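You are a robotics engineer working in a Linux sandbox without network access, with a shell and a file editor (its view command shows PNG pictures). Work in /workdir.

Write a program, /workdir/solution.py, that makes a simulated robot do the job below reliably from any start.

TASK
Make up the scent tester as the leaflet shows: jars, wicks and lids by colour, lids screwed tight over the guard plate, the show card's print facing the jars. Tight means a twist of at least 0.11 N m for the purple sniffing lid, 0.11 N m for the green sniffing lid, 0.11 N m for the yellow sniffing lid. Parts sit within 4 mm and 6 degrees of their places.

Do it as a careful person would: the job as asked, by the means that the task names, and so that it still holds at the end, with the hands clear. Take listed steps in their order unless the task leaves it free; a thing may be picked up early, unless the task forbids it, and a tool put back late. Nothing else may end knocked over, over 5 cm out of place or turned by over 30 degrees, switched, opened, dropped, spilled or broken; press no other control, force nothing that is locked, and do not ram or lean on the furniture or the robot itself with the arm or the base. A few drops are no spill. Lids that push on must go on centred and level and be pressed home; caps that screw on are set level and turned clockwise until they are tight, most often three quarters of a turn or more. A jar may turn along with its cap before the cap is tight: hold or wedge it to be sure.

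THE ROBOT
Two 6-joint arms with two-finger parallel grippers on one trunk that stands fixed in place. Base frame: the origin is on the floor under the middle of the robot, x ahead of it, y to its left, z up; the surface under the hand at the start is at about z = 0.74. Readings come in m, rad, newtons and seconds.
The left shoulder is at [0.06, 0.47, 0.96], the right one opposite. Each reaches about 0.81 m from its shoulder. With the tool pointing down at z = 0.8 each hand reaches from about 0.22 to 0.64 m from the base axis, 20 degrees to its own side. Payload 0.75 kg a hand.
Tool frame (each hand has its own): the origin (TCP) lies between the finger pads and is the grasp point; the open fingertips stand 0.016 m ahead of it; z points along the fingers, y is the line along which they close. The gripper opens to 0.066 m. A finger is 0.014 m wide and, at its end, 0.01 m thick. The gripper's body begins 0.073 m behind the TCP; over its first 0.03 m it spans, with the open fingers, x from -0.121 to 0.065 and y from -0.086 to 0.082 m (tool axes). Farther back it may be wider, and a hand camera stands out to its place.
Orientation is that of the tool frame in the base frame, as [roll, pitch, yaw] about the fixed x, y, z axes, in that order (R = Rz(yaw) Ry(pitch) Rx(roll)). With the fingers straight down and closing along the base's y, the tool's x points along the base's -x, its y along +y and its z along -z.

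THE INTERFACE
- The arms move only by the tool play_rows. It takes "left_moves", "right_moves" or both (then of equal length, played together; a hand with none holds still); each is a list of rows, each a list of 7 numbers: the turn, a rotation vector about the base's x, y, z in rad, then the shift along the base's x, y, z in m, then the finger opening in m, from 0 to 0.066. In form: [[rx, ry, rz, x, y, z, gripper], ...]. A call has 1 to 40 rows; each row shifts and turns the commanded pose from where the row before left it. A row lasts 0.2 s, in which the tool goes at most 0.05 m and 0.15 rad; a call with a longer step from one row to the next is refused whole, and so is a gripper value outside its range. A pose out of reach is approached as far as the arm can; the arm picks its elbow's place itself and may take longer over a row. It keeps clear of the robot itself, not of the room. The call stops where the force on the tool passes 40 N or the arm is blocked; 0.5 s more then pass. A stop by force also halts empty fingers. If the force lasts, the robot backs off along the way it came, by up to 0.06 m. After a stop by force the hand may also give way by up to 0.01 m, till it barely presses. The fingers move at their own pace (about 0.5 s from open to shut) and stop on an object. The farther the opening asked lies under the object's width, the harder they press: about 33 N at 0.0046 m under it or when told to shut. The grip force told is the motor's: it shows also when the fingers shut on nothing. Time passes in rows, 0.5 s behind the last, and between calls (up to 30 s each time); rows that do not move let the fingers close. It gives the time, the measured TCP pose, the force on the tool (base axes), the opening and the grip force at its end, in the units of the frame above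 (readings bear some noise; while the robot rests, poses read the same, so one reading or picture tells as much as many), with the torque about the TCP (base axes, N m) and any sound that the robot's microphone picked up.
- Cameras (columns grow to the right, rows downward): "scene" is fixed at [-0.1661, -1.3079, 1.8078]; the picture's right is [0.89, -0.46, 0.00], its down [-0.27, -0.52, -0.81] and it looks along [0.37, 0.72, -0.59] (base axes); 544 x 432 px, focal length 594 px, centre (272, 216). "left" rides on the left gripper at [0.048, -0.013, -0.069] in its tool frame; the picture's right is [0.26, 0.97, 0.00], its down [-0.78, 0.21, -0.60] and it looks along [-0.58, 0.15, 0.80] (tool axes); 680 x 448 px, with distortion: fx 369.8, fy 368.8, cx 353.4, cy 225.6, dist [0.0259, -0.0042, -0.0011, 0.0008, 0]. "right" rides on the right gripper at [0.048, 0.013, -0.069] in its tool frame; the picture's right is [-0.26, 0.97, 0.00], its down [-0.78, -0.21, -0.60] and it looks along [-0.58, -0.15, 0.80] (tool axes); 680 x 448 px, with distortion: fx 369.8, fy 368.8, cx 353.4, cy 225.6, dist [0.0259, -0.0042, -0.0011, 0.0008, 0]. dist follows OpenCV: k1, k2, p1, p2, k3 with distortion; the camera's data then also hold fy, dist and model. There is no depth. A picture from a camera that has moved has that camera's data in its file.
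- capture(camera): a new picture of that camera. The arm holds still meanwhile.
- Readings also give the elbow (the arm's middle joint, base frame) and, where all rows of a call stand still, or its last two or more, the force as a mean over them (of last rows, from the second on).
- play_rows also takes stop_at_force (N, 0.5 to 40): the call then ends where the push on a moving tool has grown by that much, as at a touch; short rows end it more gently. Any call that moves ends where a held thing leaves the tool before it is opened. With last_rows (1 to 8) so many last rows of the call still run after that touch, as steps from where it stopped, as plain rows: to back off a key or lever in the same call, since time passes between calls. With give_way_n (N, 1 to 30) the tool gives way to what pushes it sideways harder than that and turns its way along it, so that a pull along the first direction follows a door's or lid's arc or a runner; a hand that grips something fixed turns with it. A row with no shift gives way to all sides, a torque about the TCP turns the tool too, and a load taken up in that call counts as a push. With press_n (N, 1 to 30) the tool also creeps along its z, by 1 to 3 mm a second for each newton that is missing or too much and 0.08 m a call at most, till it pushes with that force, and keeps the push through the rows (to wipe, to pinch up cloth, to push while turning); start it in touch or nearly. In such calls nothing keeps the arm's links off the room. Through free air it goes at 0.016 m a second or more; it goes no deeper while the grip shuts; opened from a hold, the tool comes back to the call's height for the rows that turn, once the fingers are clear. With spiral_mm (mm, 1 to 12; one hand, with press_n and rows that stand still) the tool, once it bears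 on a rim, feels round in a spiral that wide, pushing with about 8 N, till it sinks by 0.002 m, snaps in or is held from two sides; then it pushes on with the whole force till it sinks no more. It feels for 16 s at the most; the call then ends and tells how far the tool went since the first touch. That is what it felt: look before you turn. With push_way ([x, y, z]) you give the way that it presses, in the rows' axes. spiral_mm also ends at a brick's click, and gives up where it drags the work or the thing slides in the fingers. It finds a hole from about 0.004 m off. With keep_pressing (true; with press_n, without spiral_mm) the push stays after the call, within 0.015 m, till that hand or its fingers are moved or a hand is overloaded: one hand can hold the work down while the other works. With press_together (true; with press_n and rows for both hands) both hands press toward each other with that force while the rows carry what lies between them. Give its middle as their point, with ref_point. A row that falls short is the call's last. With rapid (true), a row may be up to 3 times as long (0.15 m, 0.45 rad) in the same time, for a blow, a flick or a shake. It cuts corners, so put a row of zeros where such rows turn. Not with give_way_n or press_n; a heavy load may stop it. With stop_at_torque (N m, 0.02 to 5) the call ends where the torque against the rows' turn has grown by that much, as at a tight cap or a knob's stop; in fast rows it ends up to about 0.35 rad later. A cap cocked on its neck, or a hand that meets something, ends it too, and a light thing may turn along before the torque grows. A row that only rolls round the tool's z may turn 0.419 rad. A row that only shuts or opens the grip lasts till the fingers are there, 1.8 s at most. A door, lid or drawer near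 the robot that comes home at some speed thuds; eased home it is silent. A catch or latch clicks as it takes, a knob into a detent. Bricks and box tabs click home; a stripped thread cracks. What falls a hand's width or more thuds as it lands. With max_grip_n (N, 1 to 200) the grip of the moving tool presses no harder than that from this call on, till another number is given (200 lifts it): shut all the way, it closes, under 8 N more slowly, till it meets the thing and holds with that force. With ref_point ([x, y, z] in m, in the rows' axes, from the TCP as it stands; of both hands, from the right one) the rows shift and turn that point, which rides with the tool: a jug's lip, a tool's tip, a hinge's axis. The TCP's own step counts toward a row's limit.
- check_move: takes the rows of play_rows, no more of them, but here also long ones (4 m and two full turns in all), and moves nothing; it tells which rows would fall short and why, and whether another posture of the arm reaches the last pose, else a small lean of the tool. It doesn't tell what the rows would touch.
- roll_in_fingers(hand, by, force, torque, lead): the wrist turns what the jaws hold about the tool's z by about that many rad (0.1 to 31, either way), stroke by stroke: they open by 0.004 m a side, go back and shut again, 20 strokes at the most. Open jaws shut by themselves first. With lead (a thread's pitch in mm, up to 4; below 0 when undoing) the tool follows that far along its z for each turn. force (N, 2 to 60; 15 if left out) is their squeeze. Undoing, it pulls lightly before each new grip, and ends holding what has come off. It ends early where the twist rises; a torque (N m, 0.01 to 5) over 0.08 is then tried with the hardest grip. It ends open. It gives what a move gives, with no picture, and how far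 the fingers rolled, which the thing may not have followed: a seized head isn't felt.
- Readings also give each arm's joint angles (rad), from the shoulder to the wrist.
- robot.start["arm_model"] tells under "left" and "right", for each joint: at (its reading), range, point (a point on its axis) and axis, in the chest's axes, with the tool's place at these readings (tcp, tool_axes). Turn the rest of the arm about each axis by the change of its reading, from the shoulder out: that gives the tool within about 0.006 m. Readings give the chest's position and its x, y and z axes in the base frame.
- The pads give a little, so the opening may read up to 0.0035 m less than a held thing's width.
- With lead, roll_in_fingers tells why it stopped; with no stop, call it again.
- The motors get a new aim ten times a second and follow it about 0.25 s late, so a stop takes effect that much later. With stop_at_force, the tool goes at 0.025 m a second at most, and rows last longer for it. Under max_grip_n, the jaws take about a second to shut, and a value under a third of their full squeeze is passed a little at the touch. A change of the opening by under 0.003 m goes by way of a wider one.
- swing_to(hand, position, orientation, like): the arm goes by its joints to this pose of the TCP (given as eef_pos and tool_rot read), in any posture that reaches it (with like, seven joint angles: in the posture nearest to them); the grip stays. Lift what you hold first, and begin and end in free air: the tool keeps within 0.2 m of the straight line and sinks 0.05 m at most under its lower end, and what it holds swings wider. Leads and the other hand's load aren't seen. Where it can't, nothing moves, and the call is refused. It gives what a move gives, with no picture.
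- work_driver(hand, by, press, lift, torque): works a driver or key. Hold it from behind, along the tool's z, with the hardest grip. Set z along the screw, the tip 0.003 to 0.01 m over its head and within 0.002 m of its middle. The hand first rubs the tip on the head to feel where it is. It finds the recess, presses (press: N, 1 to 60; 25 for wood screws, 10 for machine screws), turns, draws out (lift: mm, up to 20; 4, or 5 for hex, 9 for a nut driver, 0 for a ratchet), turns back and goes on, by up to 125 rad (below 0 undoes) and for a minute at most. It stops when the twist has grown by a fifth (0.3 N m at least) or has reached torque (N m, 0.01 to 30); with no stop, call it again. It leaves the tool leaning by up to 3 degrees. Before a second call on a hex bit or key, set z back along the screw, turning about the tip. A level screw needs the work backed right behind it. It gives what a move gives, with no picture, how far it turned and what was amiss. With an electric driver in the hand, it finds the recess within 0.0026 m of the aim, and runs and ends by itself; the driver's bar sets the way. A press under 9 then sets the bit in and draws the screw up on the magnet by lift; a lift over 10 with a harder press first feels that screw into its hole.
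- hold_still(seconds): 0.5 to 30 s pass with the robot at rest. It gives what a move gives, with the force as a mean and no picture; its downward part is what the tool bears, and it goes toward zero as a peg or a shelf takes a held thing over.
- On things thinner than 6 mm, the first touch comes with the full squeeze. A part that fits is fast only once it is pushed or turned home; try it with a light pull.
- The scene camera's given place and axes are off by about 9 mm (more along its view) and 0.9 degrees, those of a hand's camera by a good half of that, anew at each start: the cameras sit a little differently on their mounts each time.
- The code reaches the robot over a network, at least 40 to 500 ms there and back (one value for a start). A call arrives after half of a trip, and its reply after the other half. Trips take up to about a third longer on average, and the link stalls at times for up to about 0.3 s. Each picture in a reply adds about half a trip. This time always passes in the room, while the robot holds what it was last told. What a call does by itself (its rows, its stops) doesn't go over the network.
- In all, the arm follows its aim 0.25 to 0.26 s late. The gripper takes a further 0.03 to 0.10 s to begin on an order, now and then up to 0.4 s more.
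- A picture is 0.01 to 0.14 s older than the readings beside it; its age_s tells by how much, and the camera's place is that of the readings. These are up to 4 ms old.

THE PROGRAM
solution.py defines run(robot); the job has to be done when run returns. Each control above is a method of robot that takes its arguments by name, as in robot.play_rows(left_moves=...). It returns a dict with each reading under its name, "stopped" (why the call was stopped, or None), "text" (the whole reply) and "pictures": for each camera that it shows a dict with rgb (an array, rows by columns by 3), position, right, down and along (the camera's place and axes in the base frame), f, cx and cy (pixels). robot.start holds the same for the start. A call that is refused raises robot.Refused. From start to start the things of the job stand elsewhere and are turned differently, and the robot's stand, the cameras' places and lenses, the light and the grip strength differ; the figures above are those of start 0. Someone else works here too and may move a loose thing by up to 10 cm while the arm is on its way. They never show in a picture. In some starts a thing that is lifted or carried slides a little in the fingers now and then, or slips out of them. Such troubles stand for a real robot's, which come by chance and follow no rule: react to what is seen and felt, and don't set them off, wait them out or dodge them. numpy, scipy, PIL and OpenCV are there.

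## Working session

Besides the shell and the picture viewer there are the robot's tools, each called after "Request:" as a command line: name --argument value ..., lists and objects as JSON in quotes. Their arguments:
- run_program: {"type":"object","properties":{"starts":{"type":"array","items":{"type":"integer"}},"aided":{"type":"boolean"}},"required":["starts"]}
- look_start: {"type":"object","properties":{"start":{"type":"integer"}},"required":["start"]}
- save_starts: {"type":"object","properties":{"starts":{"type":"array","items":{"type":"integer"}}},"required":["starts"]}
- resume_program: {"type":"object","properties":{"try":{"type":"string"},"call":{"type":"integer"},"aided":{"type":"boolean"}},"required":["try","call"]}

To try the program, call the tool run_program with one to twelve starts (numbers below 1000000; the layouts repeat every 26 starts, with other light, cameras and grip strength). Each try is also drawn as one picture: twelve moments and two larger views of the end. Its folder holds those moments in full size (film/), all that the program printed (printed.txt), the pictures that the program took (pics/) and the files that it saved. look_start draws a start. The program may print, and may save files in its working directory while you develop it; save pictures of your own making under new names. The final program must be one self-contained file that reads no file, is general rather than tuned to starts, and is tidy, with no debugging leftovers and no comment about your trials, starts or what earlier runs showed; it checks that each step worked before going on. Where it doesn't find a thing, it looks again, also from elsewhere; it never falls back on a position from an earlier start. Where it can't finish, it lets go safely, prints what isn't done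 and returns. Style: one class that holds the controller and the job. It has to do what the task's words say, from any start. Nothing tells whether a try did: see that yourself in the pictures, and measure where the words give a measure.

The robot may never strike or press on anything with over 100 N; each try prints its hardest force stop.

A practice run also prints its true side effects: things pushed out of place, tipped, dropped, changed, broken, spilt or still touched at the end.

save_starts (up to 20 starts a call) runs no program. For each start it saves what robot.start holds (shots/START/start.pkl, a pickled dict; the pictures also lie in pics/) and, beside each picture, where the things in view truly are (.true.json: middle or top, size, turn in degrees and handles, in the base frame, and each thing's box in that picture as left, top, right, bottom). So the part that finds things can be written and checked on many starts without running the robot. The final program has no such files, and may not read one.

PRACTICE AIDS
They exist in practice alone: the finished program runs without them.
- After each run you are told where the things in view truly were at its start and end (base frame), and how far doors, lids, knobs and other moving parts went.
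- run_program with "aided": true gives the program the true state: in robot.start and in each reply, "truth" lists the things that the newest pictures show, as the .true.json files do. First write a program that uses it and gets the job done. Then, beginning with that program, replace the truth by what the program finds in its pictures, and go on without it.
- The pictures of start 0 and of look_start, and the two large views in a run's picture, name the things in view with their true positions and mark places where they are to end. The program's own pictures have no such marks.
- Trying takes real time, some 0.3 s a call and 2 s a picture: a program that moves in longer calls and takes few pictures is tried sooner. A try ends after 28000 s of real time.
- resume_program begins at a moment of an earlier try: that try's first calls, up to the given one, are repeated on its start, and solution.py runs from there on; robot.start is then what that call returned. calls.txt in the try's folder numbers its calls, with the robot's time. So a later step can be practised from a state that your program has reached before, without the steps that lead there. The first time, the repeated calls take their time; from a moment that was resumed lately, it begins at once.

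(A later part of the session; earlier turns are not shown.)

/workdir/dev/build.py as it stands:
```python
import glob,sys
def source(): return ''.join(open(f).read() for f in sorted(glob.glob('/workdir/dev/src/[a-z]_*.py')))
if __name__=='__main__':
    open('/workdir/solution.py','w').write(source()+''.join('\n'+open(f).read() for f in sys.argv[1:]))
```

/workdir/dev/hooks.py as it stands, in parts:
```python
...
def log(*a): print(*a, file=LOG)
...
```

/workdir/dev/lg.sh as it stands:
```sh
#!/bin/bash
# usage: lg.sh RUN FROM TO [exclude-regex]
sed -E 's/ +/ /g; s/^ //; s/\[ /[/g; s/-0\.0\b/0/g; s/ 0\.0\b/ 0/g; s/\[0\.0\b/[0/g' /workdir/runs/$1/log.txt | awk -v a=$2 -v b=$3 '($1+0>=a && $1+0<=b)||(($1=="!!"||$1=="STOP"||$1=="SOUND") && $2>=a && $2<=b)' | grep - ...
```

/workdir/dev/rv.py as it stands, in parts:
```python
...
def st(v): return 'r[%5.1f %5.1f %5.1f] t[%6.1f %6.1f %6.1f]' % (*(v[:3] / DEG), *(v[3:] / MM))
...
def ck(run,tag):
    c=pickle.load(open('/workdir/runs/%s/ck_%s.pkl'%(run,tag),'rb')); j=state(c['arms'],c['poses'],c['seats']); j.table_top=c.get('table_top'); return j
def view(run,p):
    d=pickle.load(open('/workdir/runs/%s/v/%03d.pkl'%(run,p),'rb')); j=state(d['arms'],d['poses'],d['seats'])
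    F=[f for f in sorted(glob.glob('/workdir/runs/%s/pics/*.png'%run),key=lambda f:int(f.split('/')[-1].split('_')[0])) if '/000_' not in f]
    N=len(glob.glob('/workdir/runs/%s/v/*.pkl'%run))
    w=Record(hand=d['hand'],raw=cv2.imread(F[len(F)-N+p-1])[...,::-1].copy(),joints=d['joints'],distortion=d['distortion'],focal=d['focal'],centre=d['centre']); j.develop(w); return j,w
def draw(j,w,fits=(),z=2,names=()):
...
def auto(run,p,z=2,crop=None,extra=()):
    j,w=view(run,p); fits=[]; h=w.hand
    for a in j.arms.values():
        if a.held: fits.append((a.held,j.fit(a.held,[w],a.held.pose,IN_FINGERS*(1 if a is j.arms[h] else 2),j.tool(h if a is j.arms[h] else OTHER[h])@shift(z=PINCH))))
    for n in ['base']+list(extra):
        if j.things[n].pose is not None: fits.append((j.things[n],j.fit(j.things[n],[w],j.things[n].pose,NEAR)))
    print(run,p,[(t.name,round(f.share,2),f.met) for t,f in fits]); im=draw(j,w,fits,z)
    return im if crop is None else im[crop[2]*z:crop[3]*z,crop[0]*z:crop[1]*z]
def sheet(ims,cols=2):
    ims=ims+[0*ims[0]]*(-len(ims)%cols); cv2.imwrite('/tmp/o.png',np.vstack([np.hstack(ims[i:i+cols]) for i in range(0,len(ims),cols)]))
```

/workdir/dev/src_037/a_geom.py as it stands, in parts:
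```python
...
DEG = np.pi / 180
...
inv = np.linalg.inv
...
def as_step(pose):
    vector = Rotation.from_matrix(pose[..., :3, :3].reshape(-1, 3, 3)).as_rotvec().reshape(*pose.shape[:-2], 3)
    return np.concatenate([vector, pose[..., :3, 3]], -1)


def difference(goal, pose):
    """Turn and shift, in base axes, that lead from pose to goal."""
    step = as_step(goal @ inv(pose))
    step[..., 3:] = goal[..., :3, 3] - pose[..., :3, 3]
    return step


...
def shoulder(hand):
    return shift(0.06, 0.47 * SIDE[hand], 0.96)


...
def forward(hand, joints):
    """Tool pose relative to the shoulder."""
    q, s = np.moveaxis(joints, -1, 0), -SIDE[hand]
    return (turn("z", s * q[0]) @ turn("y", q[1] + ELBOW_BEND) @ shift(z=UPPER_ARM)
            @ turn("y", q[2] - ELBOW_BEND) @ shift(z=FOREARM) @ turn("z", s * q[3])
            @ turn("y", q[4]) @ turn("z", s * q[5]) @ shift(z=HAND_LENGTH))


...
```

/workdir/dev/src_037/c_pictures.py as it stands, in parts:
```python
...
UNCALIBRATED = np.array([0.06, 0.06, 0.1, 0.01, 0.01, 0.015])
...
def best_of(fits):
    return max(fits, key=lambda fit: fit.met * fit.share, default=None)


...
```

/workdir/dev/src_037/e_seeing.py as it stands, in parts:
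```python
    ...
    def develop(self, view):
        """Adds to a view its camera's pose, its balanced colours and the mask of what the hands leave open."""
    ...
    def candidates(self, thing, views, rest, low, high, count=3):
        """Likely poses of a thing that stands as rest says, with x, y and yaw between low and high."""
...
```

```bash
cd /workdir/dev; ./lg.sh 037_start277 225 330 'fingers|settle|slide'; echo; ./lg.sh 037_start274 0 40; cat rv.py
```

```text
229 p73 sight yellow wick share 1.00 met 56 n1 r[0 -0.1 0] t[0.1 0.1 0.1]
229 p73 advance CK yellow wick done False cpu 79
229 p73 plan ======== yellow wick right cost 1.9 direct tilt 15 w 19 sq True
230 p73 travel left r[-0.1 0 -0.1] t[-1.7 -1.2 0.1] q[0.22 -0.53 2.20 0.06 1.48 0.30]
231 p73 travel right r[0.1 0 -0.3] t[0.4 -0.8 0.6] q[1.10 0.86 0.97 -0.00 1.05 0.02]
232 p74 sight yellow wick share 0.98 met 55 n1 r[0.1 0.1 0] t[0.1 0.3 0.3]
235 p75 sight yellow wick share 0.96 met 54 n1 r[0 0 0] t[0.1 -0.1 0.5]
239 p76 measure_held yellow wick share 1.00 met 37 n1 r[-0.4 0.4 0.1] t[-0.2 0.1 0.7]
239 p76 advance CK yellow wick done False cpu 80
239 p76 plan ======== yellow wick right cost 1.7 direct held
240 p76 travel right r[-0.1 0.3 0] t[-0.6 -1.0 0] q[0.72 0.86 0.84 0.04 1.18 -0.15]
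241 p77 sight base share 0.95 met 89 n1 r[-0.1 0 0] t[0.3 0.8 0.3]
241 p77 measure_held yellow wick share 1.00 met 34 n2 r[0 -0.1 0] t[0 0 0.1]
247 p78 sight base share 0.99 met 101 n1 r[0 0 0] t[0 -0.2 0]
247 p78 measure_held yellow wick share 1.00 met 35 n2 r[0.1 0.1 0] t[-0.1 -0.1 0]
248 p78 sink yellow wick to -6 True n=0 (0.3 0.7 -4.1)
249 p78 sink yellow wick to -10 True n=0 (0.4 0.4 -8.4)
250 p78 sink yellow wick to -29 True n=0 (1.1 0.6 -26.9)
250 p78 lower yellow wick True 0.1
255 p79 sight base share 0.98 met 99 n1 r[0 0 0] t[-0.1 -0.3 -0.3]
255 p79 advance CK yellow wick done True cpu 81
255 p79 plan ======== plate left cost 9.2 table tilt -22 w 8 sq False
256 p79 travel right r[0 0 0.5] t[-0.2 1.0 -1.4] q[0.23 -0.53 2.20 0.02 1.49 0.21]
257 p79 travel left r[0.2 -0.1 -0.1] t[0.8 -0.6 0.6] q[0.61 0.96 0.97 0.22 0.72 2.14]
258 p80 sight plate share 0.70 met 85 n5 r[0.1 0 0.1] t[0.2 0.1 0.7]
260 p81 sight plate share 0.72 met 60 n5 r[0 0 -0.1] t[0.2 -0.4 0]
267 p82 measure_held plate share 0.85 met 41 n1 r[-0.3 -0.3 -0.2] t[-1.0 -0.7 1.8]
267 p82 advance CK plate done False cpu 87
267 p82 plan ======== plate left cost 4.7 table held
STOP 269 in row 20 (left hand): the held thing left the tool; the commanded pose is now the measured one
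SOUND 269 thud']
270 p82 anchor left True [-0.14 -0.78 1.68 0.26 -2.05 -1.81]
!! 270 play the left arm was stopped: stopped in row 20 (left hand): the held thing left the tool; the commanded pose is now the measured one [plate 0
274 p82 recover ok
275 p82 travel left r[0 0.1 0] t[-1.1 0.2 0.5] q[1.00 0.31 1.35 0.01 1.40 0.48]
277 p83 travel left r[0 -0.1 -0.1] t[-0.8 0.5 -0.6] q[0.68 0.14 1.52 0.11 1.58 0.66]
279 p84 travel left r[-0.1 0.2 0.1] t[-0.9 -1.3 0.6] q[0.62 0.49 1.10 0.08 1.41 -0.11]
281 p85 travel left r[0.1 -0.2 -0.1] t[1.1 -0.2 0.4] q[0.72 0.66 0.80 -0.09 1.64 1.29]
283 p86 travel left r[0.1 0.4 0.1] t[-1.1 1.8 -1.5] q[0.23 -0.53 2.20 0.06 1.48 0.31]
284 p86 travel right r[0.1 -0.2 -0.1] t[-0.9 -0.2 2.6] q[0.90 0.10 1.63 -0.01 1.32 0.27]
286 p87 travel right r[0 -0.3 0.1] t[-1.2 -1.4 0.4] q[0.52 0.00 1.68 0.06 1.57 0.39]
288 p88 travel right r[0.2 -0.1 0.1] t[1.2 0.2 0.8] q[0.50 0.33 1.33 0.06 1.35 -0.34]
290 p89 travel right r[0.1 -0.3 -0.3] t[0.3 0.5 0.6] q[0.61 0.45 1.15 -0.12 1.49 1.08]
291 p90 locate plate 0.9788732394366197 [403.11 132.64 739.27] 60 up 1.0
291 p90 advance CK plate done False cpu 97
291 p90 plan ======== plate right cost 2.0 direct tilt 23 w 49 sq True
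292 p90 travel right r[0 -0.1 -0.3] t[-0.7 -1.0 0.6] q[1.05 0.92 0.98 0.02 0.84 -0.03]
293 p91 sight plate share 0.89 met 258 n1 r[0.1 0 0.1] t[0.7 1.2 -0.9]
295 p92 sight plate share 0.83 met 255 n1 r[0.2 0 0.1] t[-0.6 -1.1 0.8]
299 p93 measure_held plate share 0.83 met 248 n4 r[0.2 0.3 0.5] t[-0.9 -0.2 0.5]
299 p93 advance CK plate done False cpu 98
299 p93 plan ======== plate right cost 0.3 direct held
300 p93 travel right r[-0.4 0.2 0.3] t[-0.3 -1.0 -0.3] q[0.98 0.61 1.46 -0.41 0.86 1.14]
301 p94 sight base share 1.00 met 48 n1 r[-0.2 0.1 -0.1] t[-0.1 0.5 0]
301 p94 measure_held plate share 0.82 met 243 n2 r[0 0 -0.1] t[0.5 0.1 -0.3]
303 p95 sight base share 0.98 met 44 n1 r[0 0 0.1] t[-0.1 -0.4 -0.1]
303 p95 measure_held plate share 0.83 met 248 n2 r[0 0 0] t[0 0 0]
304 p95 sink plate to -6 True n=0 (0.6 0.7 -5.1)
305 p95 sink plate to -10 True n=0 (-0.2 -0.4 -10.1)
306 p95 sink plate to -20 True n=0 (0.7 0.9 -17.7)
306 p95 lower plate True 0.2
311 p96 sight base share 1.00 met 191 n1 r[0.1 0 0] t[0.8 -0.2 0.5]
311 p96 advance CK plate done True cpu 100
311 p96 plan ======== purple lid right cost 0.7 direct tilt 0 w 39 sq True
312 p96 travel right r[-0.3 0.5 -0.3] t[-2.0 -3.0 -2.6] q[0.49 0.35 1.99 0.02 0.80 0.21]
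313 p97 sight purple lid share 0.81 met 55 n1 r[0 0 0] t[0 -0.4 1.4]
316 p98 sight purple lid share 0.96 met 65 n1 r[0 0 0] t[0 -0.2 -0.2]
321 p99 measure_held purple lid share 0.89 met 40 n1 r[-0.4 0.7 0] t[0.1 0 1.6]
321 p99 advance CK purple lid done False cpu 100
321 p99 plan ======== purple lid right cost 0.5 direct held
322 p99 travel right r[-0.2 0.2 -0.1] t[-0.8 -1.1 -1.3] q[0.89 0.69 1.20 0.01 1.23 -0.24]
323 p100 sight base share 0.98 met 237 n1 r[0 0 0] t[-0.2 0.5 0]
323 p100 measure_held purple lid share 1.00 met 45 n2 r[-0.3 -0.3 0] t[0.2 0.1 -0.1]
326 p101 sight base share 1.00 met 267 n1 r[0 0.1 0] t[-0.2 -0.3 -0.2]
326 p101 measure_held purple lid share 1.00 met 45 n2 r[-0.3 -0.1 0] t[0.1 0 -0.1]
329 p101 sink purple lid to -4 True n=2 (0.6 1.4 0) (0.2 1.0 -0.7) (-0.7 -0.8 -5.0)
330 p101 sink purple lid to -8 True n=0 (-0.8 0.2 -5.3)

1 p0 anchor left True [0.00 -0.01 -0.32 0.00 0.33 0.00]
2 p0 anchor right True [-0.06 0.96 -1.20 -1.31 1.75 -0.20]
3 p0 travel right r[-0.3 0.4 0] t[-1.9 -0.3 -0.9] q[0.25 -0.54 2.20 0.00 1.47 0.25]
4 p0 travel left r[-0.2 -0.2 0.1] t[1.1 0.2 0.4] q[1.03 0.33 1.32 -0.04 1.40 0.43]
5 p1 see_base left False share 0.48 met 119 n6
6 p1 travel left r[0.1 0.3 0] t[-0.5 0.8 -0.8] q[0.71 0.15 1.50 0.05 1.57 0.61]
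7 p2 see_base left False share 0.31 met 118 n6
8 p2 travel left r[-0.1 0.1 -0.2] t[-1.0 -0.6 0.5] q[0.65 0.51 1.07 0.02 1.42 -0.14]
9 p3 see_base left False share 0.26 met 96 n6
10 p3 travel left r[0 -0.1 -0.2] t[0.6 0.1 0.2] q[0.74 0.71 0.72 -0.14 1.67 1.22]
11 p4 see_base left False share 0.45 met 106 n6
!! 11 calibrate the left arm's sightings of the base don't agree [base 0.11/158][base 0.18/165]
11 p4 recover ok
12 p4 anchor left True [-0.12 1.84 1.35 -0.70 -1.14 0.26]
13 p4 anchor right True [-0.75 0.60 -0.41 0.51 1.74 -0.79]
14 p4 travel left r[0 0.1 -0.2] t[-0.4 0.3 -0.6] q[0.26 -0.54 2.20 -0.00 1.48 0.26]
15 p4 travel right r[-0.1 0 0] t[-1.1 -1.3 1.3] q[0.72 0.16 1.57 0.03 1.32 -0.24]
16 p5 see_base right True share 0.29 met 88 n6
17 p5 travel right r[-0.3 -0.4 0.1] t[0.5 -1.4 0.7] q[1.20 0.36 1.77 -0.71 0.92 2.41]
18 p6 see_base right True share 0.94 met 636 n2
19 p6 travel right r[0 0.1 -0.4] t[-0.7 1.5 -0.1] q[0.20 0.12 2.04 0.62 0.70 -2.21]
20 p7 see_base right True share 0.93 met 666 n2
21 p7 travel right r[0.1 -0.1 -0.1] t[1.1 0.8 1.4] q[0.88 0.82 0.68 -0.10 1.78 1.15]
22 p8 see_base right True share 0.95 met 570 n2
23 p8 travel right r[0.2 0.5 0.2] t[-1.6 0.8 -0.3] q[0.55 -0.11 2.43 0.84 0.29 -0.38]
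24 p9 see_base right True share 0.90 met 487 n2
25 p9 travel right r[0 -0.2 0.1] t[0.8 -0.4 1.4] q[0.85 0.76 0.78 -0.38 1.83 -1.19]
26 p10 see_base right True share 0.84 met 482 n2
27 p10 travel right r[0 0.3 0.3] t[-1.5 1.1 -2.7] q[0.34 0.72 0.86 0.48 1.83 -0.01]
28 p11 see_base right True share 0.91 met 482 n2
29 p11 travel right r[-0.5 0.1 0.1] t[0.2 -1.4 -0.2] q[0.75 0.23 1.88 -0.01 0.62 1.45]
30 p12 see_base right True share 0.91 met 474 n2
30 p12 solve_calibration [0.73 1.48 1.27 1.95 3.58 1.02 0.58 0.98]
31 p12 travel right r[-0.3 0.1 0] t[0.7 -1.5 -1.1] q[0.25 -0.55 2.21 0.08 1.47 0.19]
32 p12 travel left r[0.2 0 0] t[1.0 0.8 0.6] q[1.07 0.64 1.25 -0.04 0.72 0.49]
33 p13 see_base left False share 0.50 met 166 n6
34 p13 travel left r[0.1 0.2 0.2] t[-1.6 -1.3 -0.2] q[0.95 0.58 1.40 0.35 0.59 0.15]
35 p14 see_base left False share 0.44 met 228 n6
36 p14 travel left r[-0.1 -0.1 -0.1] t[1.3 -1.4 0.9] q[1.02 0.73 0.98 0.12 0.95 0.70]
37 p15 see_base left False share 0.56 met 221 n6
38 p15 travel left r[0 0 -0.1] t[0.4 1.5 0.4] q[1.13 0.64 1.30 -0.19 0.59 1.03]
39 p16 see_base left False share 0.24 met 102 n6
40 p16 travel left r[-0.1 0.2 0] t[-2.2 -0.3 -0.9] q[0.90 0.64 1.24 0.30 0.79 -0.20]
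!! 475 advance the yellow lid won't go into its place [base 1.00/80][yellow lid 1.00/36]
import build,pickle,glob,sys,time
exec(build.source().replace("normals[good]))","normals[good], index[good]))").replace("found, normals in traces","found, normals, _ in traces").replace("met=met, expected=expected)","met=met, expected=expected, miss=miss, traces=traces)"))
np.set_printoptions(linewidth=200,formatter={'float':lambda v:'%6.2f'%v})
def st(v): return 'r[%5.1f %5.1f %5.1f] t[%6.1f %6.1f %6.1f]' % (*(v[:3] / DEG), *(v[3:] / MM))
THINGS=make_things()
def state(arms,poses,seats):
    j=ScentTester.__new__(ScentTester); j.things={n:Record(**vars(t)) for n,t in THINGS.items()}
    for n,t in j.things.items(): t.pose=poses.get(n); t.seat=seats.get(n)
    j.parts=[t for t in j.things.values() if t.grasps]; j.base=j.things['base']
    j.unsurveyed=False; j.calibrated=any(a.get("calibrated",poses.get("card") is not None) for a in arms.values()); j.arms={h:Record(**a) for h,a in arms.items()}
    for a in j.arms.values(): a.held=j.things[a.held] if a.held else None
    return j
def ck(run,tag):
    c=pickle.load(open('/workdir/runs/%s/ck_%s.pkl'%(run,tag),'rb')); j=state(c['arms'],c['poses'],c['seats']); j.table_top=c.get('table_top'); return j
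def view(run,p):
    d=pickle.load(open('/workdir/runs/%s/v/%03d.pkl'%(run,p),'rb')); j=state(d['arms'],d['poses'],d['seats'])
    F=[f for f in sorted(glob.glob('/workdir/runs/%s/pics/*.png'%run),key=lambda f:int(f.split('/')[-1].split('_')[0])) if '/000_' not in f]
    N=len(glob.glob('/workdir/runs/%s/v/*.pkl'%run))
    w=Record(hand=d['hand'],raw=cv2.imread(F[len(F)-N+p-1])[...,::-1].copy(),joints=d['joints'],distortion=d['distortion'],focal=d['focal'],centre=d['centre']); j.develop(w); return j,w
def draw(j,w,fits=(),z=2,names=()):
    im=cv2.resize((255*np.clip(w.rgb[...,::-1]/230,0,1)**.7).astype(np.uint8),None,fx=z,fy=z,interpolation=cv2.INTER_CUBIC)
    for c in cv2.findContours(cv2.resize((w.open>.5).astype(np.uint8),None,fx=z,fy=z),cv2.RETR_LIST,cv2.CHAIN_APPROX_NONE)[0]: cv2.polylines(im,[c],True,(255,200,0),1)
    dot=lambda u,c:cv2.circle(im,tuple(int(16*((a+.5)*z-.5)) for a in u),20,c,-1,cv2.LINE_AA,4)
    for t,f in list(fits)+[(j.things[n],None) for n in names]:
        P=t.pose if f is None else f.pose; i=j.visible_edges(t,P,w)[0]; ok=set()
        if f is not None and f.expected:
            k=0
            for tr in f.traces:
                if tr[0] is w: ok=set(tr[4][abs(f.miss[k:k+len(tr[4])])<1])
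                k+=len(tr[4])
        for a,u in zip(i,pixels_of(w,P,t.shape.edges.point[i])): dot(u,(0,255,0) if a in ok else (0,0,255))
    return im
def auto(run,p,z=2,crop=None,extra=()):
    j,w=view(run,p); fits=[]; h=w.hand
    for a in j.arms.values():
        if a.held: fits.append((a.held,j.fit(a.held,[w],a.held.pose,IN_FINGERS*(1 if a is j.arms[h] else 2),j.tool(h if a is j.arms[h] else OTHER[h])@shift(z=PINCH))))
    for n in ['base']+list(extra):
        if j.things[n].pose is not None: fits.append((j.things[n],j.fit(j.things[n],[w],j.things[n].pose,NEAR)))
    print(run,p,[(t.name,round(f.share,2),f.met) for t,f in fits]); im=draw(j,w,fits,z)
    return im if crop is None else im[crop[2]*z:crop[3]*z,crop[0]*z:crop[1]*z]
def sheet(ims,cols=2):
    ims=ims+[0*ims[0]]*(-len(ims)%cols); cv2.imwrite('/tmp/o.png',np.vstack([np.hstack(ims[i:i+cols]) for i in range(0,len(ims),cols)]))
```

```bash
cd /workdir/dev; cat > t_x.py <<'E'
from rv import *
sheet([auto('037_start264',p,1) for p in (64,65,66,67,68,70)],2)
E
python3 t_x.py
```

```text
037_start264 64 [('plate', np.float64(0.64), 34), ('base', np.float64(0.95), 213)]
037_start264 65 [('plate', np.float64(0.86), 48), ('base', np.float64(0.98), 121)]
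037_start264 66 [('plate', np.float64(0.88), 99), ('base', np.float64(0.98), 123)]
037_start264 67 [('plate', np.float64(0.74), 87), ('base', np.float64(0.97), 115)]
037_start264 68 [('plate', np.float64(0.54), 65), ('base', np.float64(0.99), 116)]
037_start264 70 [('plate', np.float64(0.79), 56), ('base', np.float64(1.0), 105)]
```

View /tmp/o.png

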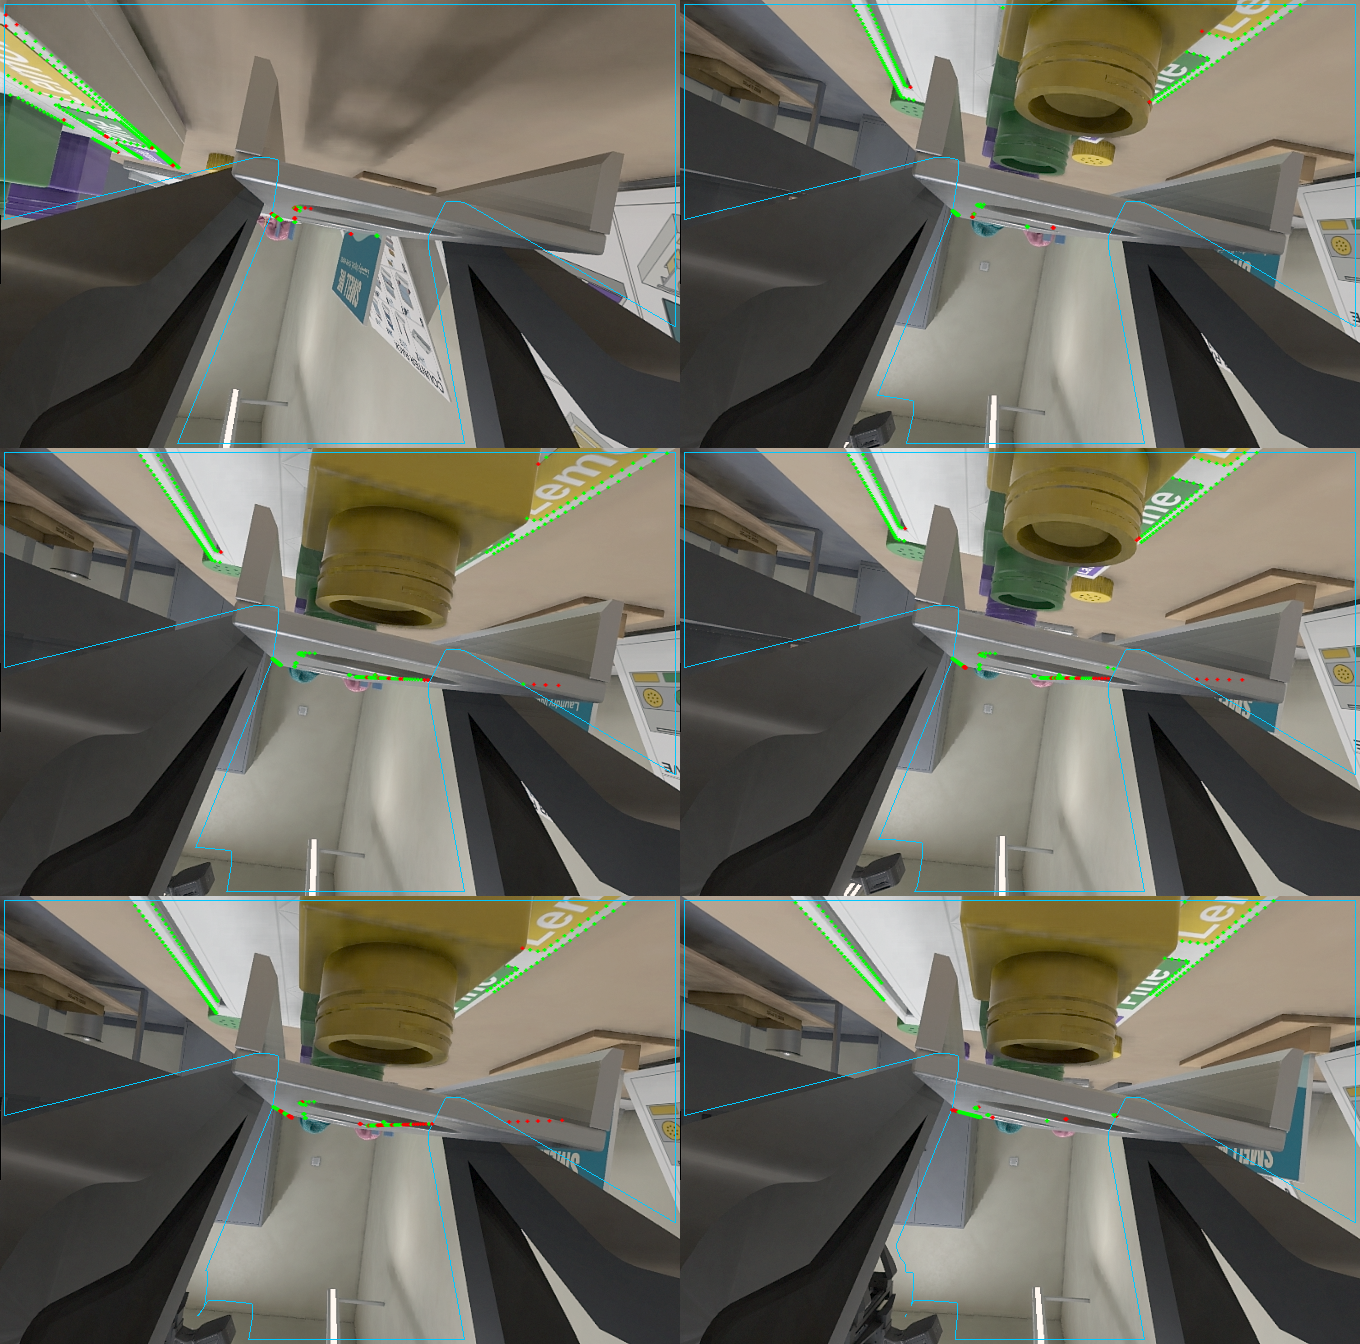

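```bash
cd /workdir/dev; cat > t_pl4.py <<'E'
import glob,re,sys
for f in sorted(glob.glob('/workdir/runs/03[2-9]_*/log.txt')+glob.glob('/workdir/runs/04*/log.txt')):
    out=[]
    for l in open(f):
        m=re.search(r'plan ======== plate (\w+) cost ([\d.inf]+) (\w+) (.*)',l)
        if m and 'tilt' in m[4]: out.append('[%s %s %s %s]'%(m[1][0],m[2],m[3],m[4].replace('tilt ','t').replace(' sq True','').replace(' sq False',' skew').strip()))
        m=re.search(r'lower plate (\w+)',l)
        if m: out.append('ok' if m[1]=='True' else 'FAIL')
        if l.startswith('!!') and 'plate' in l and "won't go" not in l: out.append('!'+' '.join(l.split()[3:11]))
    if out: print(f.split('/')[-2][:12],' '.join(out))
E
python3 t_pl4.py
```

```text
034_start134 [l 7.4 table t23 w 8 skew] [l 1.4 direct t15 w 49] ok
034_start135 [r 7.9 table t7 w 8 skew] [r 1.1 direct t7 w 49] ok
034_start136 [l 7.4 table t15 w 8 skew] [r 0.7 direct t7 w 49] FAIL FAIL [r 0.7 direct t7 w 49] ok
034_start137 [l 6.8 table t7 w 8 skew] [l 0.9 direct t15 w 49] ok
034_start139 [l 8.4 table t23 w 8 skew] [r 0.9 direct t7 w 49] ok
034_start145 [l 2.6 direct t23 w 49] ok
034_start147 [l 9.3 table t-22 w 8 skew] [r 2.1 direct t23 w 49] ok
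034_start149 [r 6.7 table t23 w 8 skew] [r 0.7 direct t0 w 49] ok
034_start151 [r 7.3 table t23 w 8 skew] [l 1.1 direct t7 w 49] ok
034_start154 [r 6.1 table t15 w 8 skew] [r 0.7 direct t7 w 49] ok
034_start155 [r 5.3 direct t38 w 49] ok
035_start208 [r 5.8 table t7 w 8 skew] [r 0.7 direct t7 w 49] ok
035_start209 [l 2.7 direct t30 w 49] ok
035_start210 [l 7.4 table t15 w 8 skew] [l 0.7 direct t7 w 49] ok
035_start211 [r 6.6 table t7 w 8 skew] [r 0.8 direct t7 w 49] ok
035_start212 [l 7.3 table t23 w 8 skew] [l 1.3 direct t15 w 49] ok
035_start213 [r 8.0 table t7 w 8 skew] [r 1.2 direct t7 w 49] ok
035_start216 [r 10.6 table t15 w 8 skew] [r 1.2 direct t0 w 49] ok
035_start218 [r 7.8 table t15 w 8 skew] [r 1.4 direct t15 w 49] ok
035_start219 [r 4.8 direct t23 w 49] ok
035_start220 [l 9.1 table t30 w 8 skew] [l 1.2 direct t15 w 49] ok
035_start225 [l 9.3 table t-22 w 8 skew] [r 2.0 direct t23 w 49] ok
035_start230 [r 9.3 table t38 w 8 skew] [r 1.0 direct t7 w 49] ok
036_start240 [l 7.3 table t15 w 8 skew] [r 0.6 direct t7 w 49] ok
036_start241 [l 6.7 table t7 w 8 skew] [l 0.9 direct t15 w 49] ok
036_start243 [l 8.3 table t23 w 8 skew] [r 0.7 direct t7 w 49] ok
036_start247 [r 7.4 table t15 w 8 skew] [r 0.9 direct t7 w 49] ok
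036_start248 [r 6.5 table t7 w 8 skew] [r 0.6 direct t0 w 49] FAIL !advance the plate has swung in the fingers [r 0.6 direct t0 w 49] FAIL ok
036_start249 [l 2.5 direct t23 w 49] ok
036_start250 [r 7.4 table t7 w 8 skew] [r 0.8 direct t0 w 49] ok
036_start252 [r 6.8 table t15 w 8 skew] [r 0.8 direct t7 w 49] ok
036_start253 [r 6.5 table t-15 w 8 skew] [r 0.7 direct t0 w 49] ok
036_start254 [r 5.5 table t-7 w 8 skew] [r 0.6 direct t0 w 49] ok
036_start255 [r 7.2 table t7 w 8 skew] [l 1.0 direct t7 w 49] !sight the plate isn't where it was [plate [l 1.0 direct t7 w 49] ok
036_start257 [r 9.5 table t38 w 8 skew] [r 2.2 direct t23 w 49] ok
037_start261 [l 2.7 direct t30 w 49] ok
037_start263 [r 6.6 table t7 w 8 skew] [r 0.6 direct t0 w 49] ok
037_start264 [l 7.2 direct t52 w 49] FAIL FAIL !sight the plate isn't where it was [plate [l 1.4 direct t15 w 49] ok
037_start265 [r 7.8 table t7 w 8 skew] [r 1.1 direct t7 w 49] ok
037_start266 [l 7.4 table t15 w 8 skew] [r 0.6 direct t7 w 49] ok
037_start269 [l 8.6 table t30 w 8 skew] [r 1.0 direct t0 w 49] ok
037_start271 [r 4.9 direct t23 w 49] ok
037_start272 [l 9.2 table t30 w 8 skew] [l 1.2 direct t15 w 49] ok
037_start274 [r 6.5 table t7 w 8 skew] [r 0.7 direct t7 w 49] ok
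037_start276 [r 7.4 table t7 w 8 skew] [r 0.8 direct t0 w 49] ok
037_start277 [l 9.2 table t-22 w 8 skew] !play the left arm was stopped: stopped in [r 2.0 direct t23 w 49] ok
037_start279 [r 6.5 table t-15 w 8 skew] [r 0.7 direct t0 w 49] ok
```

```bash
cd /workdir/dev; ./lg.sh 037_start264 496 536; ./lg.sh 037_start274 40 62;  cat > t_x.py <<'E'
from rv import *
ims=[]
for p in (1,2,4,13,14,15):
    j,w=view('037_start274',p); print(j.arms['left'].white, j.calibrated)
    im=w.raw[...,::-1].copy(); 
    for c in cv2.findContours((w.maps['pale']>0).astype(np.uint8),cv2.RETR_LIST,cv2.CHAIN_APPROX_NONE)[0]: cv2.polylines(im,[c],True,(0,0,255),1)
    ims.append(im)
sheet(ims,2)
E
python3 t_x.py
```

```text
497 p107 fingers 66.0 -> 65.9 0.0N
498 p108 sight base share 0.87 met 39 n1 r[0 0 0] t[0 0 0.1]
498 p108 sight yellow lid share 1.00 met 63 n2 r[-0.7 0 0] t[-0.3 -0.3 0.9] seat r[0 0.7 0] t[-0.3 0.3 6.6]
498 p108 advance CK yellow lid done False cpu 98
498 p108 plan_stroke ======== yellow lid left n 31 tilt 7
499 p108 travel right r[0 0.1 0.2] t[-2.6 -0.8 1.2] q[0.22 -0.53 2.20 0.02 1.48 0.25]
500 p108 travel left r[-0.4 -0.2 0.1] t[1.1 -0.9 1.3] q[0.88 1.02 0.58 -0.09 1.50 1.56]
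501 p109 sight base share 0.99 met 106 n1 r[0 0 -0.1] t[0.5 -0.5 -0.1]
501 p109 sight yellow lid share 1.00 met 61 n2 r[0 0.1 0] t[0.4 -0.2 0.2] seat r[0.1 0.7 0] t[-0.5 -0.1 6.8]
502 p109 slide r[-0.1 0.1 0] t[-1.3 1.0 -1.8] Fz 3
506 p109 settle r[-0.4 -0.2 0.1] t[-0.3 -0.1 -1.5]
507 p109 fingers 0 -> 37.7 14.2N
508 p109 wrist_torque 0.01 turned 1.4 g 15 p [0.90 0.40 12.70]
509 p109 wrist_torque -0.00 turned 2.3 g 15 p [1.00 0.80 10.80]
510 p109 wrist_torque 0.03 turned 3.2 g 14 p [0.60 0.90 11.60]
511 p109 wrist_torque 0.06 turned 3.5 g 14 p [0.40 0.90 11.70]
513 p109 fingers 56.0 -> 55.8 0.0N
515 p110 sight base share 0.95 met 72 n1 r[0 0 0] t[-0.3 -0.1 0]
515 p110 sight yellow lid share 0.98 met 57 n2 r[0.1 -0.4 0] t[-0.7 0.4 -1.9] seat r[-0.3 0.5 0] t[-0.1 0.6 4.9]
515 p110 settle r[0 -0.1 0.1] t[0.4 -0.7 -1.3]
516 p110 fingers 0 -> 38.5 14.5N
517 p110 wrist_torque 0.03 turned 4.4 g 14 p [-0.20 -0.10 16.10]
518 p110 wrist_torque 0.04 turned 5.3 g 14 p [-0.60 0.20 15.40]
519 p110 wrist_torque 0.08 turned 6.2 g 14 p [-0.20 -0.10 14.50]
520 p110 wrist_torque 0.02 turned 6.5 g 14 p [-0.90 -0.60 14.40]
522 p110 fingers 56.0 -> 56.3 0.2N
524 p111 sight base share 0.89 met 70 n1 r[0 0 0] t[-0.2 0 -0.1]
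524 p111 sight yellow lid share 0.97 met 56 n2 r[0.3 0 0] t[0.8 -0.6 -1.6] seat r[-0.3 0.2 0] t[-0.6 -0.2 3.3]
!! 530 settle the left hand doesn't get to where it should [base 0.89/79][yellow lid 0.97/57]
532 p111 fingers 66.0 -> 66.1 0.1N
534 p111 fingers 66.0 -> 66.1 0.1N
534 p111 recover ok
534 p111 plan_stroke ======== yellow lid left n 31 tilt 7
535 p111 travel left r[-0.4 -0.5 -0.1] t[0 -1.8 6.9] q[0.87 1.04 0.57 -0.09 1.50 1.56]
536 p112 sight base share 0.98 met 105 n1 r[0 0 0.1] t[0.6 -0.3 0]
536 p112 sight yellow lid share 0.93 met 53 n2 r[0.1 0.2 0] t[0 -0.3 0.4] seat r[-0.1 0.1 0] t[-0.9 -0.2 3.7]
40 p16 travel left r[-0.1 0.2 0] t[-2.2 -0.3 -0.9] q[0.90 0.64 1.24 0.30 0.79 -0.20]
41 p17 see_base left False share 0.27 met 161 n6
42 p17 travel left r[-0.2 0.2 0.1] t[-1.4 -0.2 -0.2] q[0.86 0.67 1.18 0.27 0.86 -0.58]
43 p18 see_base left True share 0.15 met 63 n6
44 p18 travel left r[-0.2 0 0.1] t[0.3 -0.5 2.8] q[0.61 0.97 0.68 0.70 1.38 -0.62]
45 p19 see_base left True share 0.90 met 624 n2
46 p19 travel left r[0.3 -0.3 -0.1] t[0.3 0.7 -1.3] q[1.04 0.89 0.62 -0.17 1.37 -0.55]
47 p20 see_base left True share 0.97 met 546 n2
48 p20 travel left r[-0.2 0.1 -0.3] t[-1.0 -1.1 -2.0] q[0.82 0.88 0.64 0.15 1.24 -1.45]
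49 p21 see_base left True share 0.93 met 505 n2
50 p21 travel left r[-0.3 0.1 0.1] t[1.0 -0.1 -1.3] q[0.83 0.88 0.65 0.33 1.37 -0.10]
51 p22 see_base left True share 0.96 met 592 n2
52 p22 travel left r[0.3 -0.2 -0.1] t[0.3 1.7 0.1] q[1.09 0.70 1.08 -0.27 1.04 -0.09]
53 p23 see_base left True share 0.96 met 529 n2
54 p23 travel left r[0.2 -0.2 0.2] t[0.6 1.4 -0.5] q[1.22 0.76 1.06 -0.37 0.87 1.58]
55 p24 see_base left True share 0.93 met 623 n2
56 p24 travel left r[0 0.5 0.2] t[-1.8 0.3 -0.2] q[0.69 0.76 1.02 0.59 1.09 -0.70]
57 p25 see_base left True share 0.90 met 569 n2
57 p25 solve_calibration [0.73 1.48 1.28 1.95 3.57 1.02 0.59 0.98 2.66 1.20 2.24 0.67 2.22 2.64 0.72 1.17]
57 p25 calibrate CK purple jar done False cpu 21
58 p25 travel left r[0.3 0.2 0.1] t[0.9 0.1 0] q[0.96 0.30 1.37 0.07 1.41 0.40]
60 p26 travel left r[0.1 -0.2 -0.2] t[0.6 -1.5 0.2] q[0.64 0.13 1.54 0.17 1.59 0.57]
62 p27 travel left r[-0.1 0.2 0] t[0.8 -0.8 0.7] q[0.59 0.49 1.10 0.13 1.44 -0.17]
[170.00 170.00 170.00] False
[168.00 171.00 171.00] False
[151.00 155.00 156.00] False
[147.00 148.00 148.00] False
[158.00 162.00 162.00] False
[175.00 179.00 180.00] False
```

View /tmp/o.png

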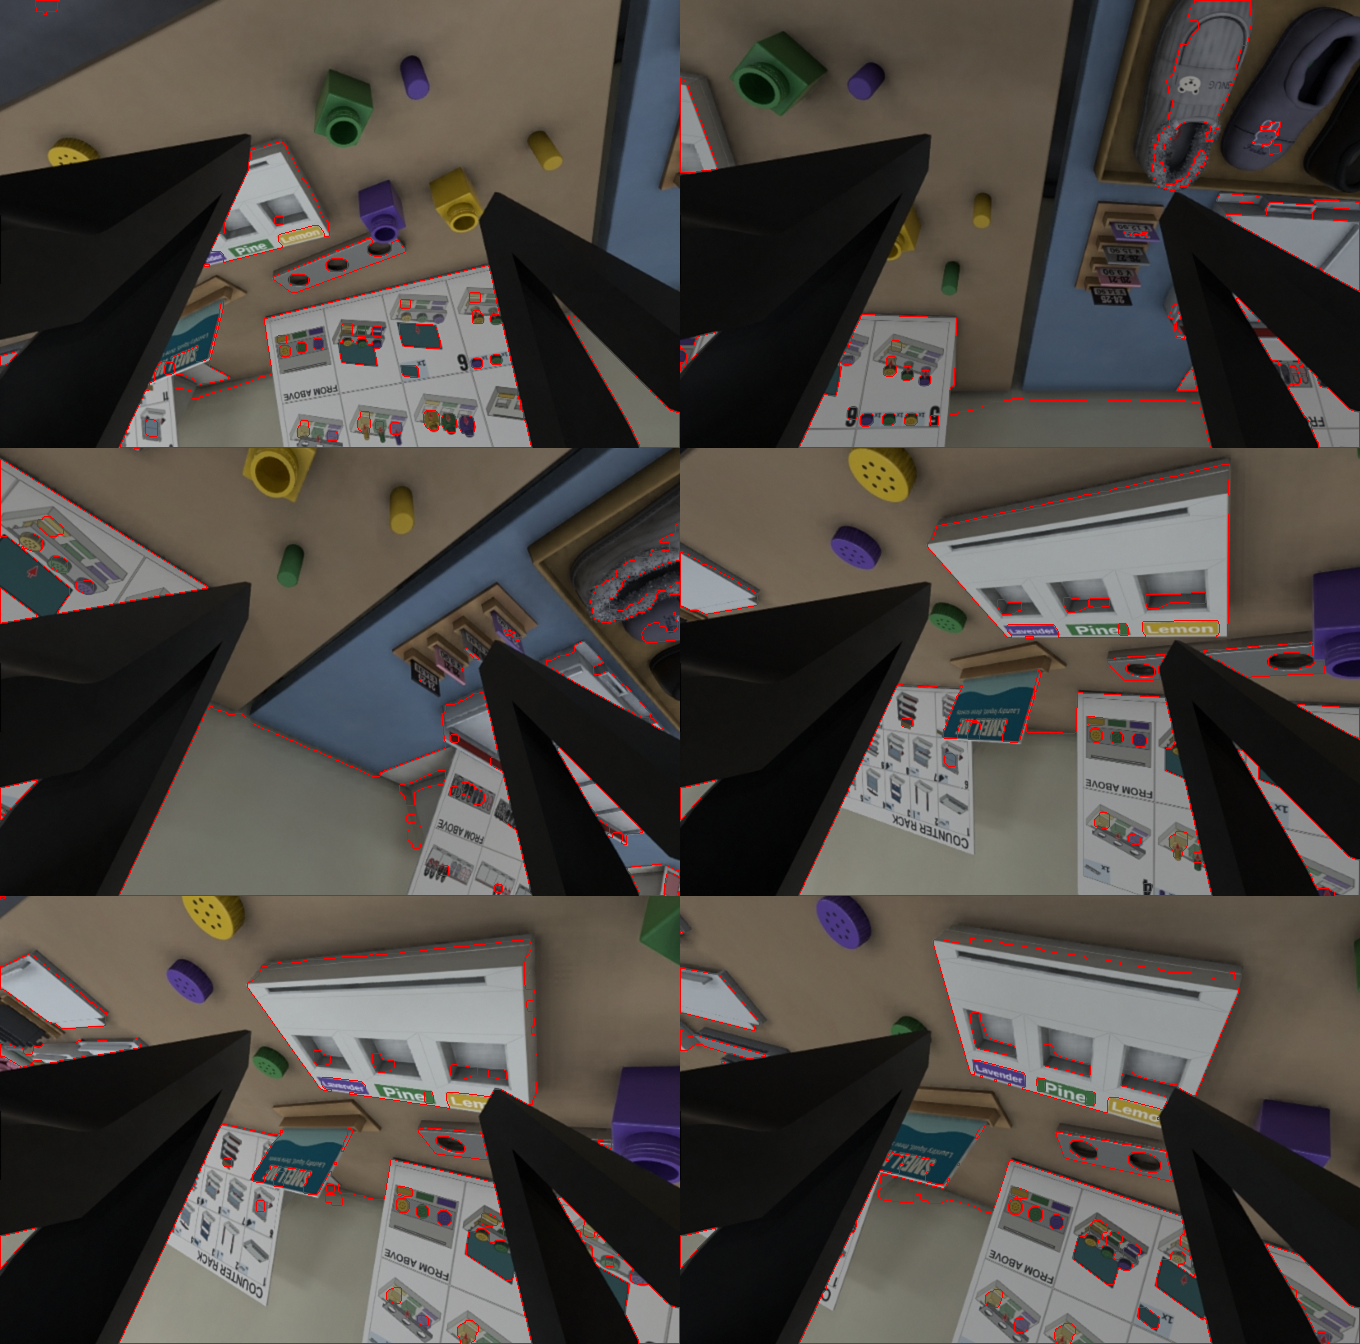

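```bash
cd /workdir/dev; cat > t_x.py <<'E'
from rv import *
ims=[]
jc=ck('037_start274','0057')
a=jc.arms['left']; print(a.offsets/DEG, st(as_step(inv(a.given_mount)@a.mount)), st(as_step(inv(shoulder('left'))@a.root)))
for p in (1,13,14,15,16,17):
    j,w=view('037_start274',p); base=j.base
    brightness = w.raw.min(2); j.arms['left'].white = np.median(w.raw[brightness >= np.percentile(brightness, 97)], 0); j.develop(w)
    truecam=a.root@forward('left',w.joints+a.offsets)@a.mount
    truth=w.camera@inv(truecam)@jc.base.pose
    print(p,'cam err',st(difference(truecam,w.camera)),'apparent',st(as_step(inv(jc.base.pose)@truth)))
    def refine(pose):
        for reaches in ((20, 14, 10, 6), (10, 6, 4, 2.5, 2)):
            fit = j.fit(base, [w], pose, UNCALIBRATED, reaches=reaches); pose = fit.pose
        return fit
    f=refine(truth); print('  from truth',round(f.share,2),f.met)
    fs=[]
    for c in j.candidates(base, [w], np.eye(4), (0.3, -0.35, 0), (0.68, 0.3, 2 * np.pi)):
        f=refine(c); fs.append(f); print('  cand',st(as_step(inv(truth)@c)),'->',round(f.share,2),f.met,st(as_step(inv(truth)@f.pose)))
    ims.append(draw(j,w,[(base,best_of(fs))],1))
sheet(ims,2)
E
python3 t_x.py
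```

```text
[  1.90  -0.12  -0.43  -5.79  -1.75   0.36] r[ -0.5  -0.0   0.0] t[  -5.2   -4.3   -2.5] r[  0.7   0.0  -0.5] t[  -0.7   -3.1    0.5]
1 cam err r[  1.3  -6.6  -2.7] t[  -8.5  -13.2   -5.5] apparent r[  6.5   1.8   2.7] t[  14.4   19.4  -14.0]
  from truth 0.92 308
  cand r[  0.9  -9.5 -161.6] t[   4.9    6.8   13.5] -> 0.49 122 r[  7.7 -15.3 -174.5] t[  12.6   16.8   10.8]
  cand r[ -2.1  -7.8 -120.7] t[  25.7    7.4   14.0] -> 0.17 57 r[ -0.8  -4.2 -121.4] t[   8.9  -17.3   -2.9]
  cand r[  0.7  -9.5 -159.9] t[   1.2   -6.0   14.8] -> 0.48 119 r[ 10.4 -18.3 -172.7] t[  12.0    9.9    3.6]
13 cam err r[  0.9  -6.2  -3.9] t[ -15.5  -15.1   -4.6] apparent r[  6.1   1.3   3.9] t[  25.2    0.5  -14.3]
  from truth 0.91 517
  cand r[ -6.1  -1.0   1.3] t[   8.5   24.6   11.9] -> 0.46 253 r[ -4.4  -4.0   5.9] t[   3.5   16.2    8.8]
  cand r[  1.3  -9.4 -175.5] t[   2.7   77.9    6.1] -> 0.2 107 r[  6.6   0.4 179.8] t[  -3.0   64.6   -7.5]
  cand r[ -5.9   3.1  75.5] t[  -1.2 -181.1   33.8] -> 0.5 166 r[ -6.4  15.9  73.3] t[  -0.9 -212.9   26.7]
14 cam err r[  1.7  -6.0  -3.7] t[ -15.7  -14.1   -5.7] apparent r[  5.9   2.2   3.7] t[  19.3   -3.3   -7.4]
  from truth 0.88 442
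  cand r[ -6.0  -1.8   2.5] t[   7.0   14.1    6.2] -> 0.55 302 r[ -1.6  -2.5   2.0] t[   5.8   11.8    7.6]
  cand r[  2.5  -9.1 -173.3] t[ -11.0   68.5   -0.0] -> 0.13 67 r[ -3.6   2.1 -175.9] t[  -6.3   64.8   -3.8]
  cand r[  3.0  -9.3 -178.6] t[   1.8   69.8    0.3] -> 0.44 228 r[  2.0   5.1 -178.9] t[ -10.2   75.0   -0.3]
15 cam err r[  1.5  -6.4  -2.6] t[ -15.2  -16.6   -5.6] apparent r[  6.3   2.0   2.6] t[  17.2    8.9  -11.0]
  from truth 0.92 471
  cand r[ -6.4  -1.7   2.6] t[   4.6   15.6    9.5] -> 0.55 278 r[ -2.7  -2.6   2.4] t[   2.6    8.9    5.9]
  cand r[ -6.2   4.4 102.8] t[  71.1 -182.9   33.6] -> 0.27 78 r[ -2.6   6.8  97.2] t[  71.1 -196.7   13.9]
  cand r[  2.6  -9.9 -177.1] t[  -3.7   71.8    2.9] -> 0.56 221 r[  1.0  -5.5 179.4] t[   0.2   76.1    0.6]
16 cam err r[  0.6  -6.0  -4.3] t[ -18.5  -17.2   -2.8] apparent r[  5.9   1.0   4.3] t[  31.8   -0.6  -19.3]
  from truth 0.92 533
  cand r[ -6.0  -0.7   1.2] t[  23.8   33.8   16.2] -> 0.4 185 r[ -3.0  -2.1   3.0] t[  17.6   36.6   20.4]
  cand r[ -4.9   5.0 107.1] t[  48.3 -169.5   37.8] -> 0.21 111 r[ -4.7 -10.2  97.9] t[  45.0 -188.4   32.4]
  cand r[ -4.9   4.9 104.1] t[  45.6 -146.5   35.4] -> 0.24 102 r[ -4.3  -0.2 104.6] t[  48.3 -142.4   33.2]
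17 cam err r[  1.9  -6.0  -3.3] t[ -13.3  -12.5   -6.0] apparent r[  5.8   2.4   3.3] t[  13.4   -1.5   -1.8]
  from truth 0.9 551
  cand r[ -6.0  -2.0   2.9] t[   5.8    6.6    1.3] -> 0.59 361 r[ -2.5  -2.1   0.9] t[   4.9    8.5    4.7]
  cand r[  2.9  -9.2 -174.5] t[ -17.4   63.9   -5.5] -> 0.14 68 r[ -0.4  -1.1 -175.0] t[ -41.3   56.3  -25.1]
  cand r[ -5.6  -3.0 -15.8] t[   3.6  -12.6    3.2] -> 0.27 161 r[  0.2  -4.3  -6.2] t[  14.5    5.1   14.1]
```

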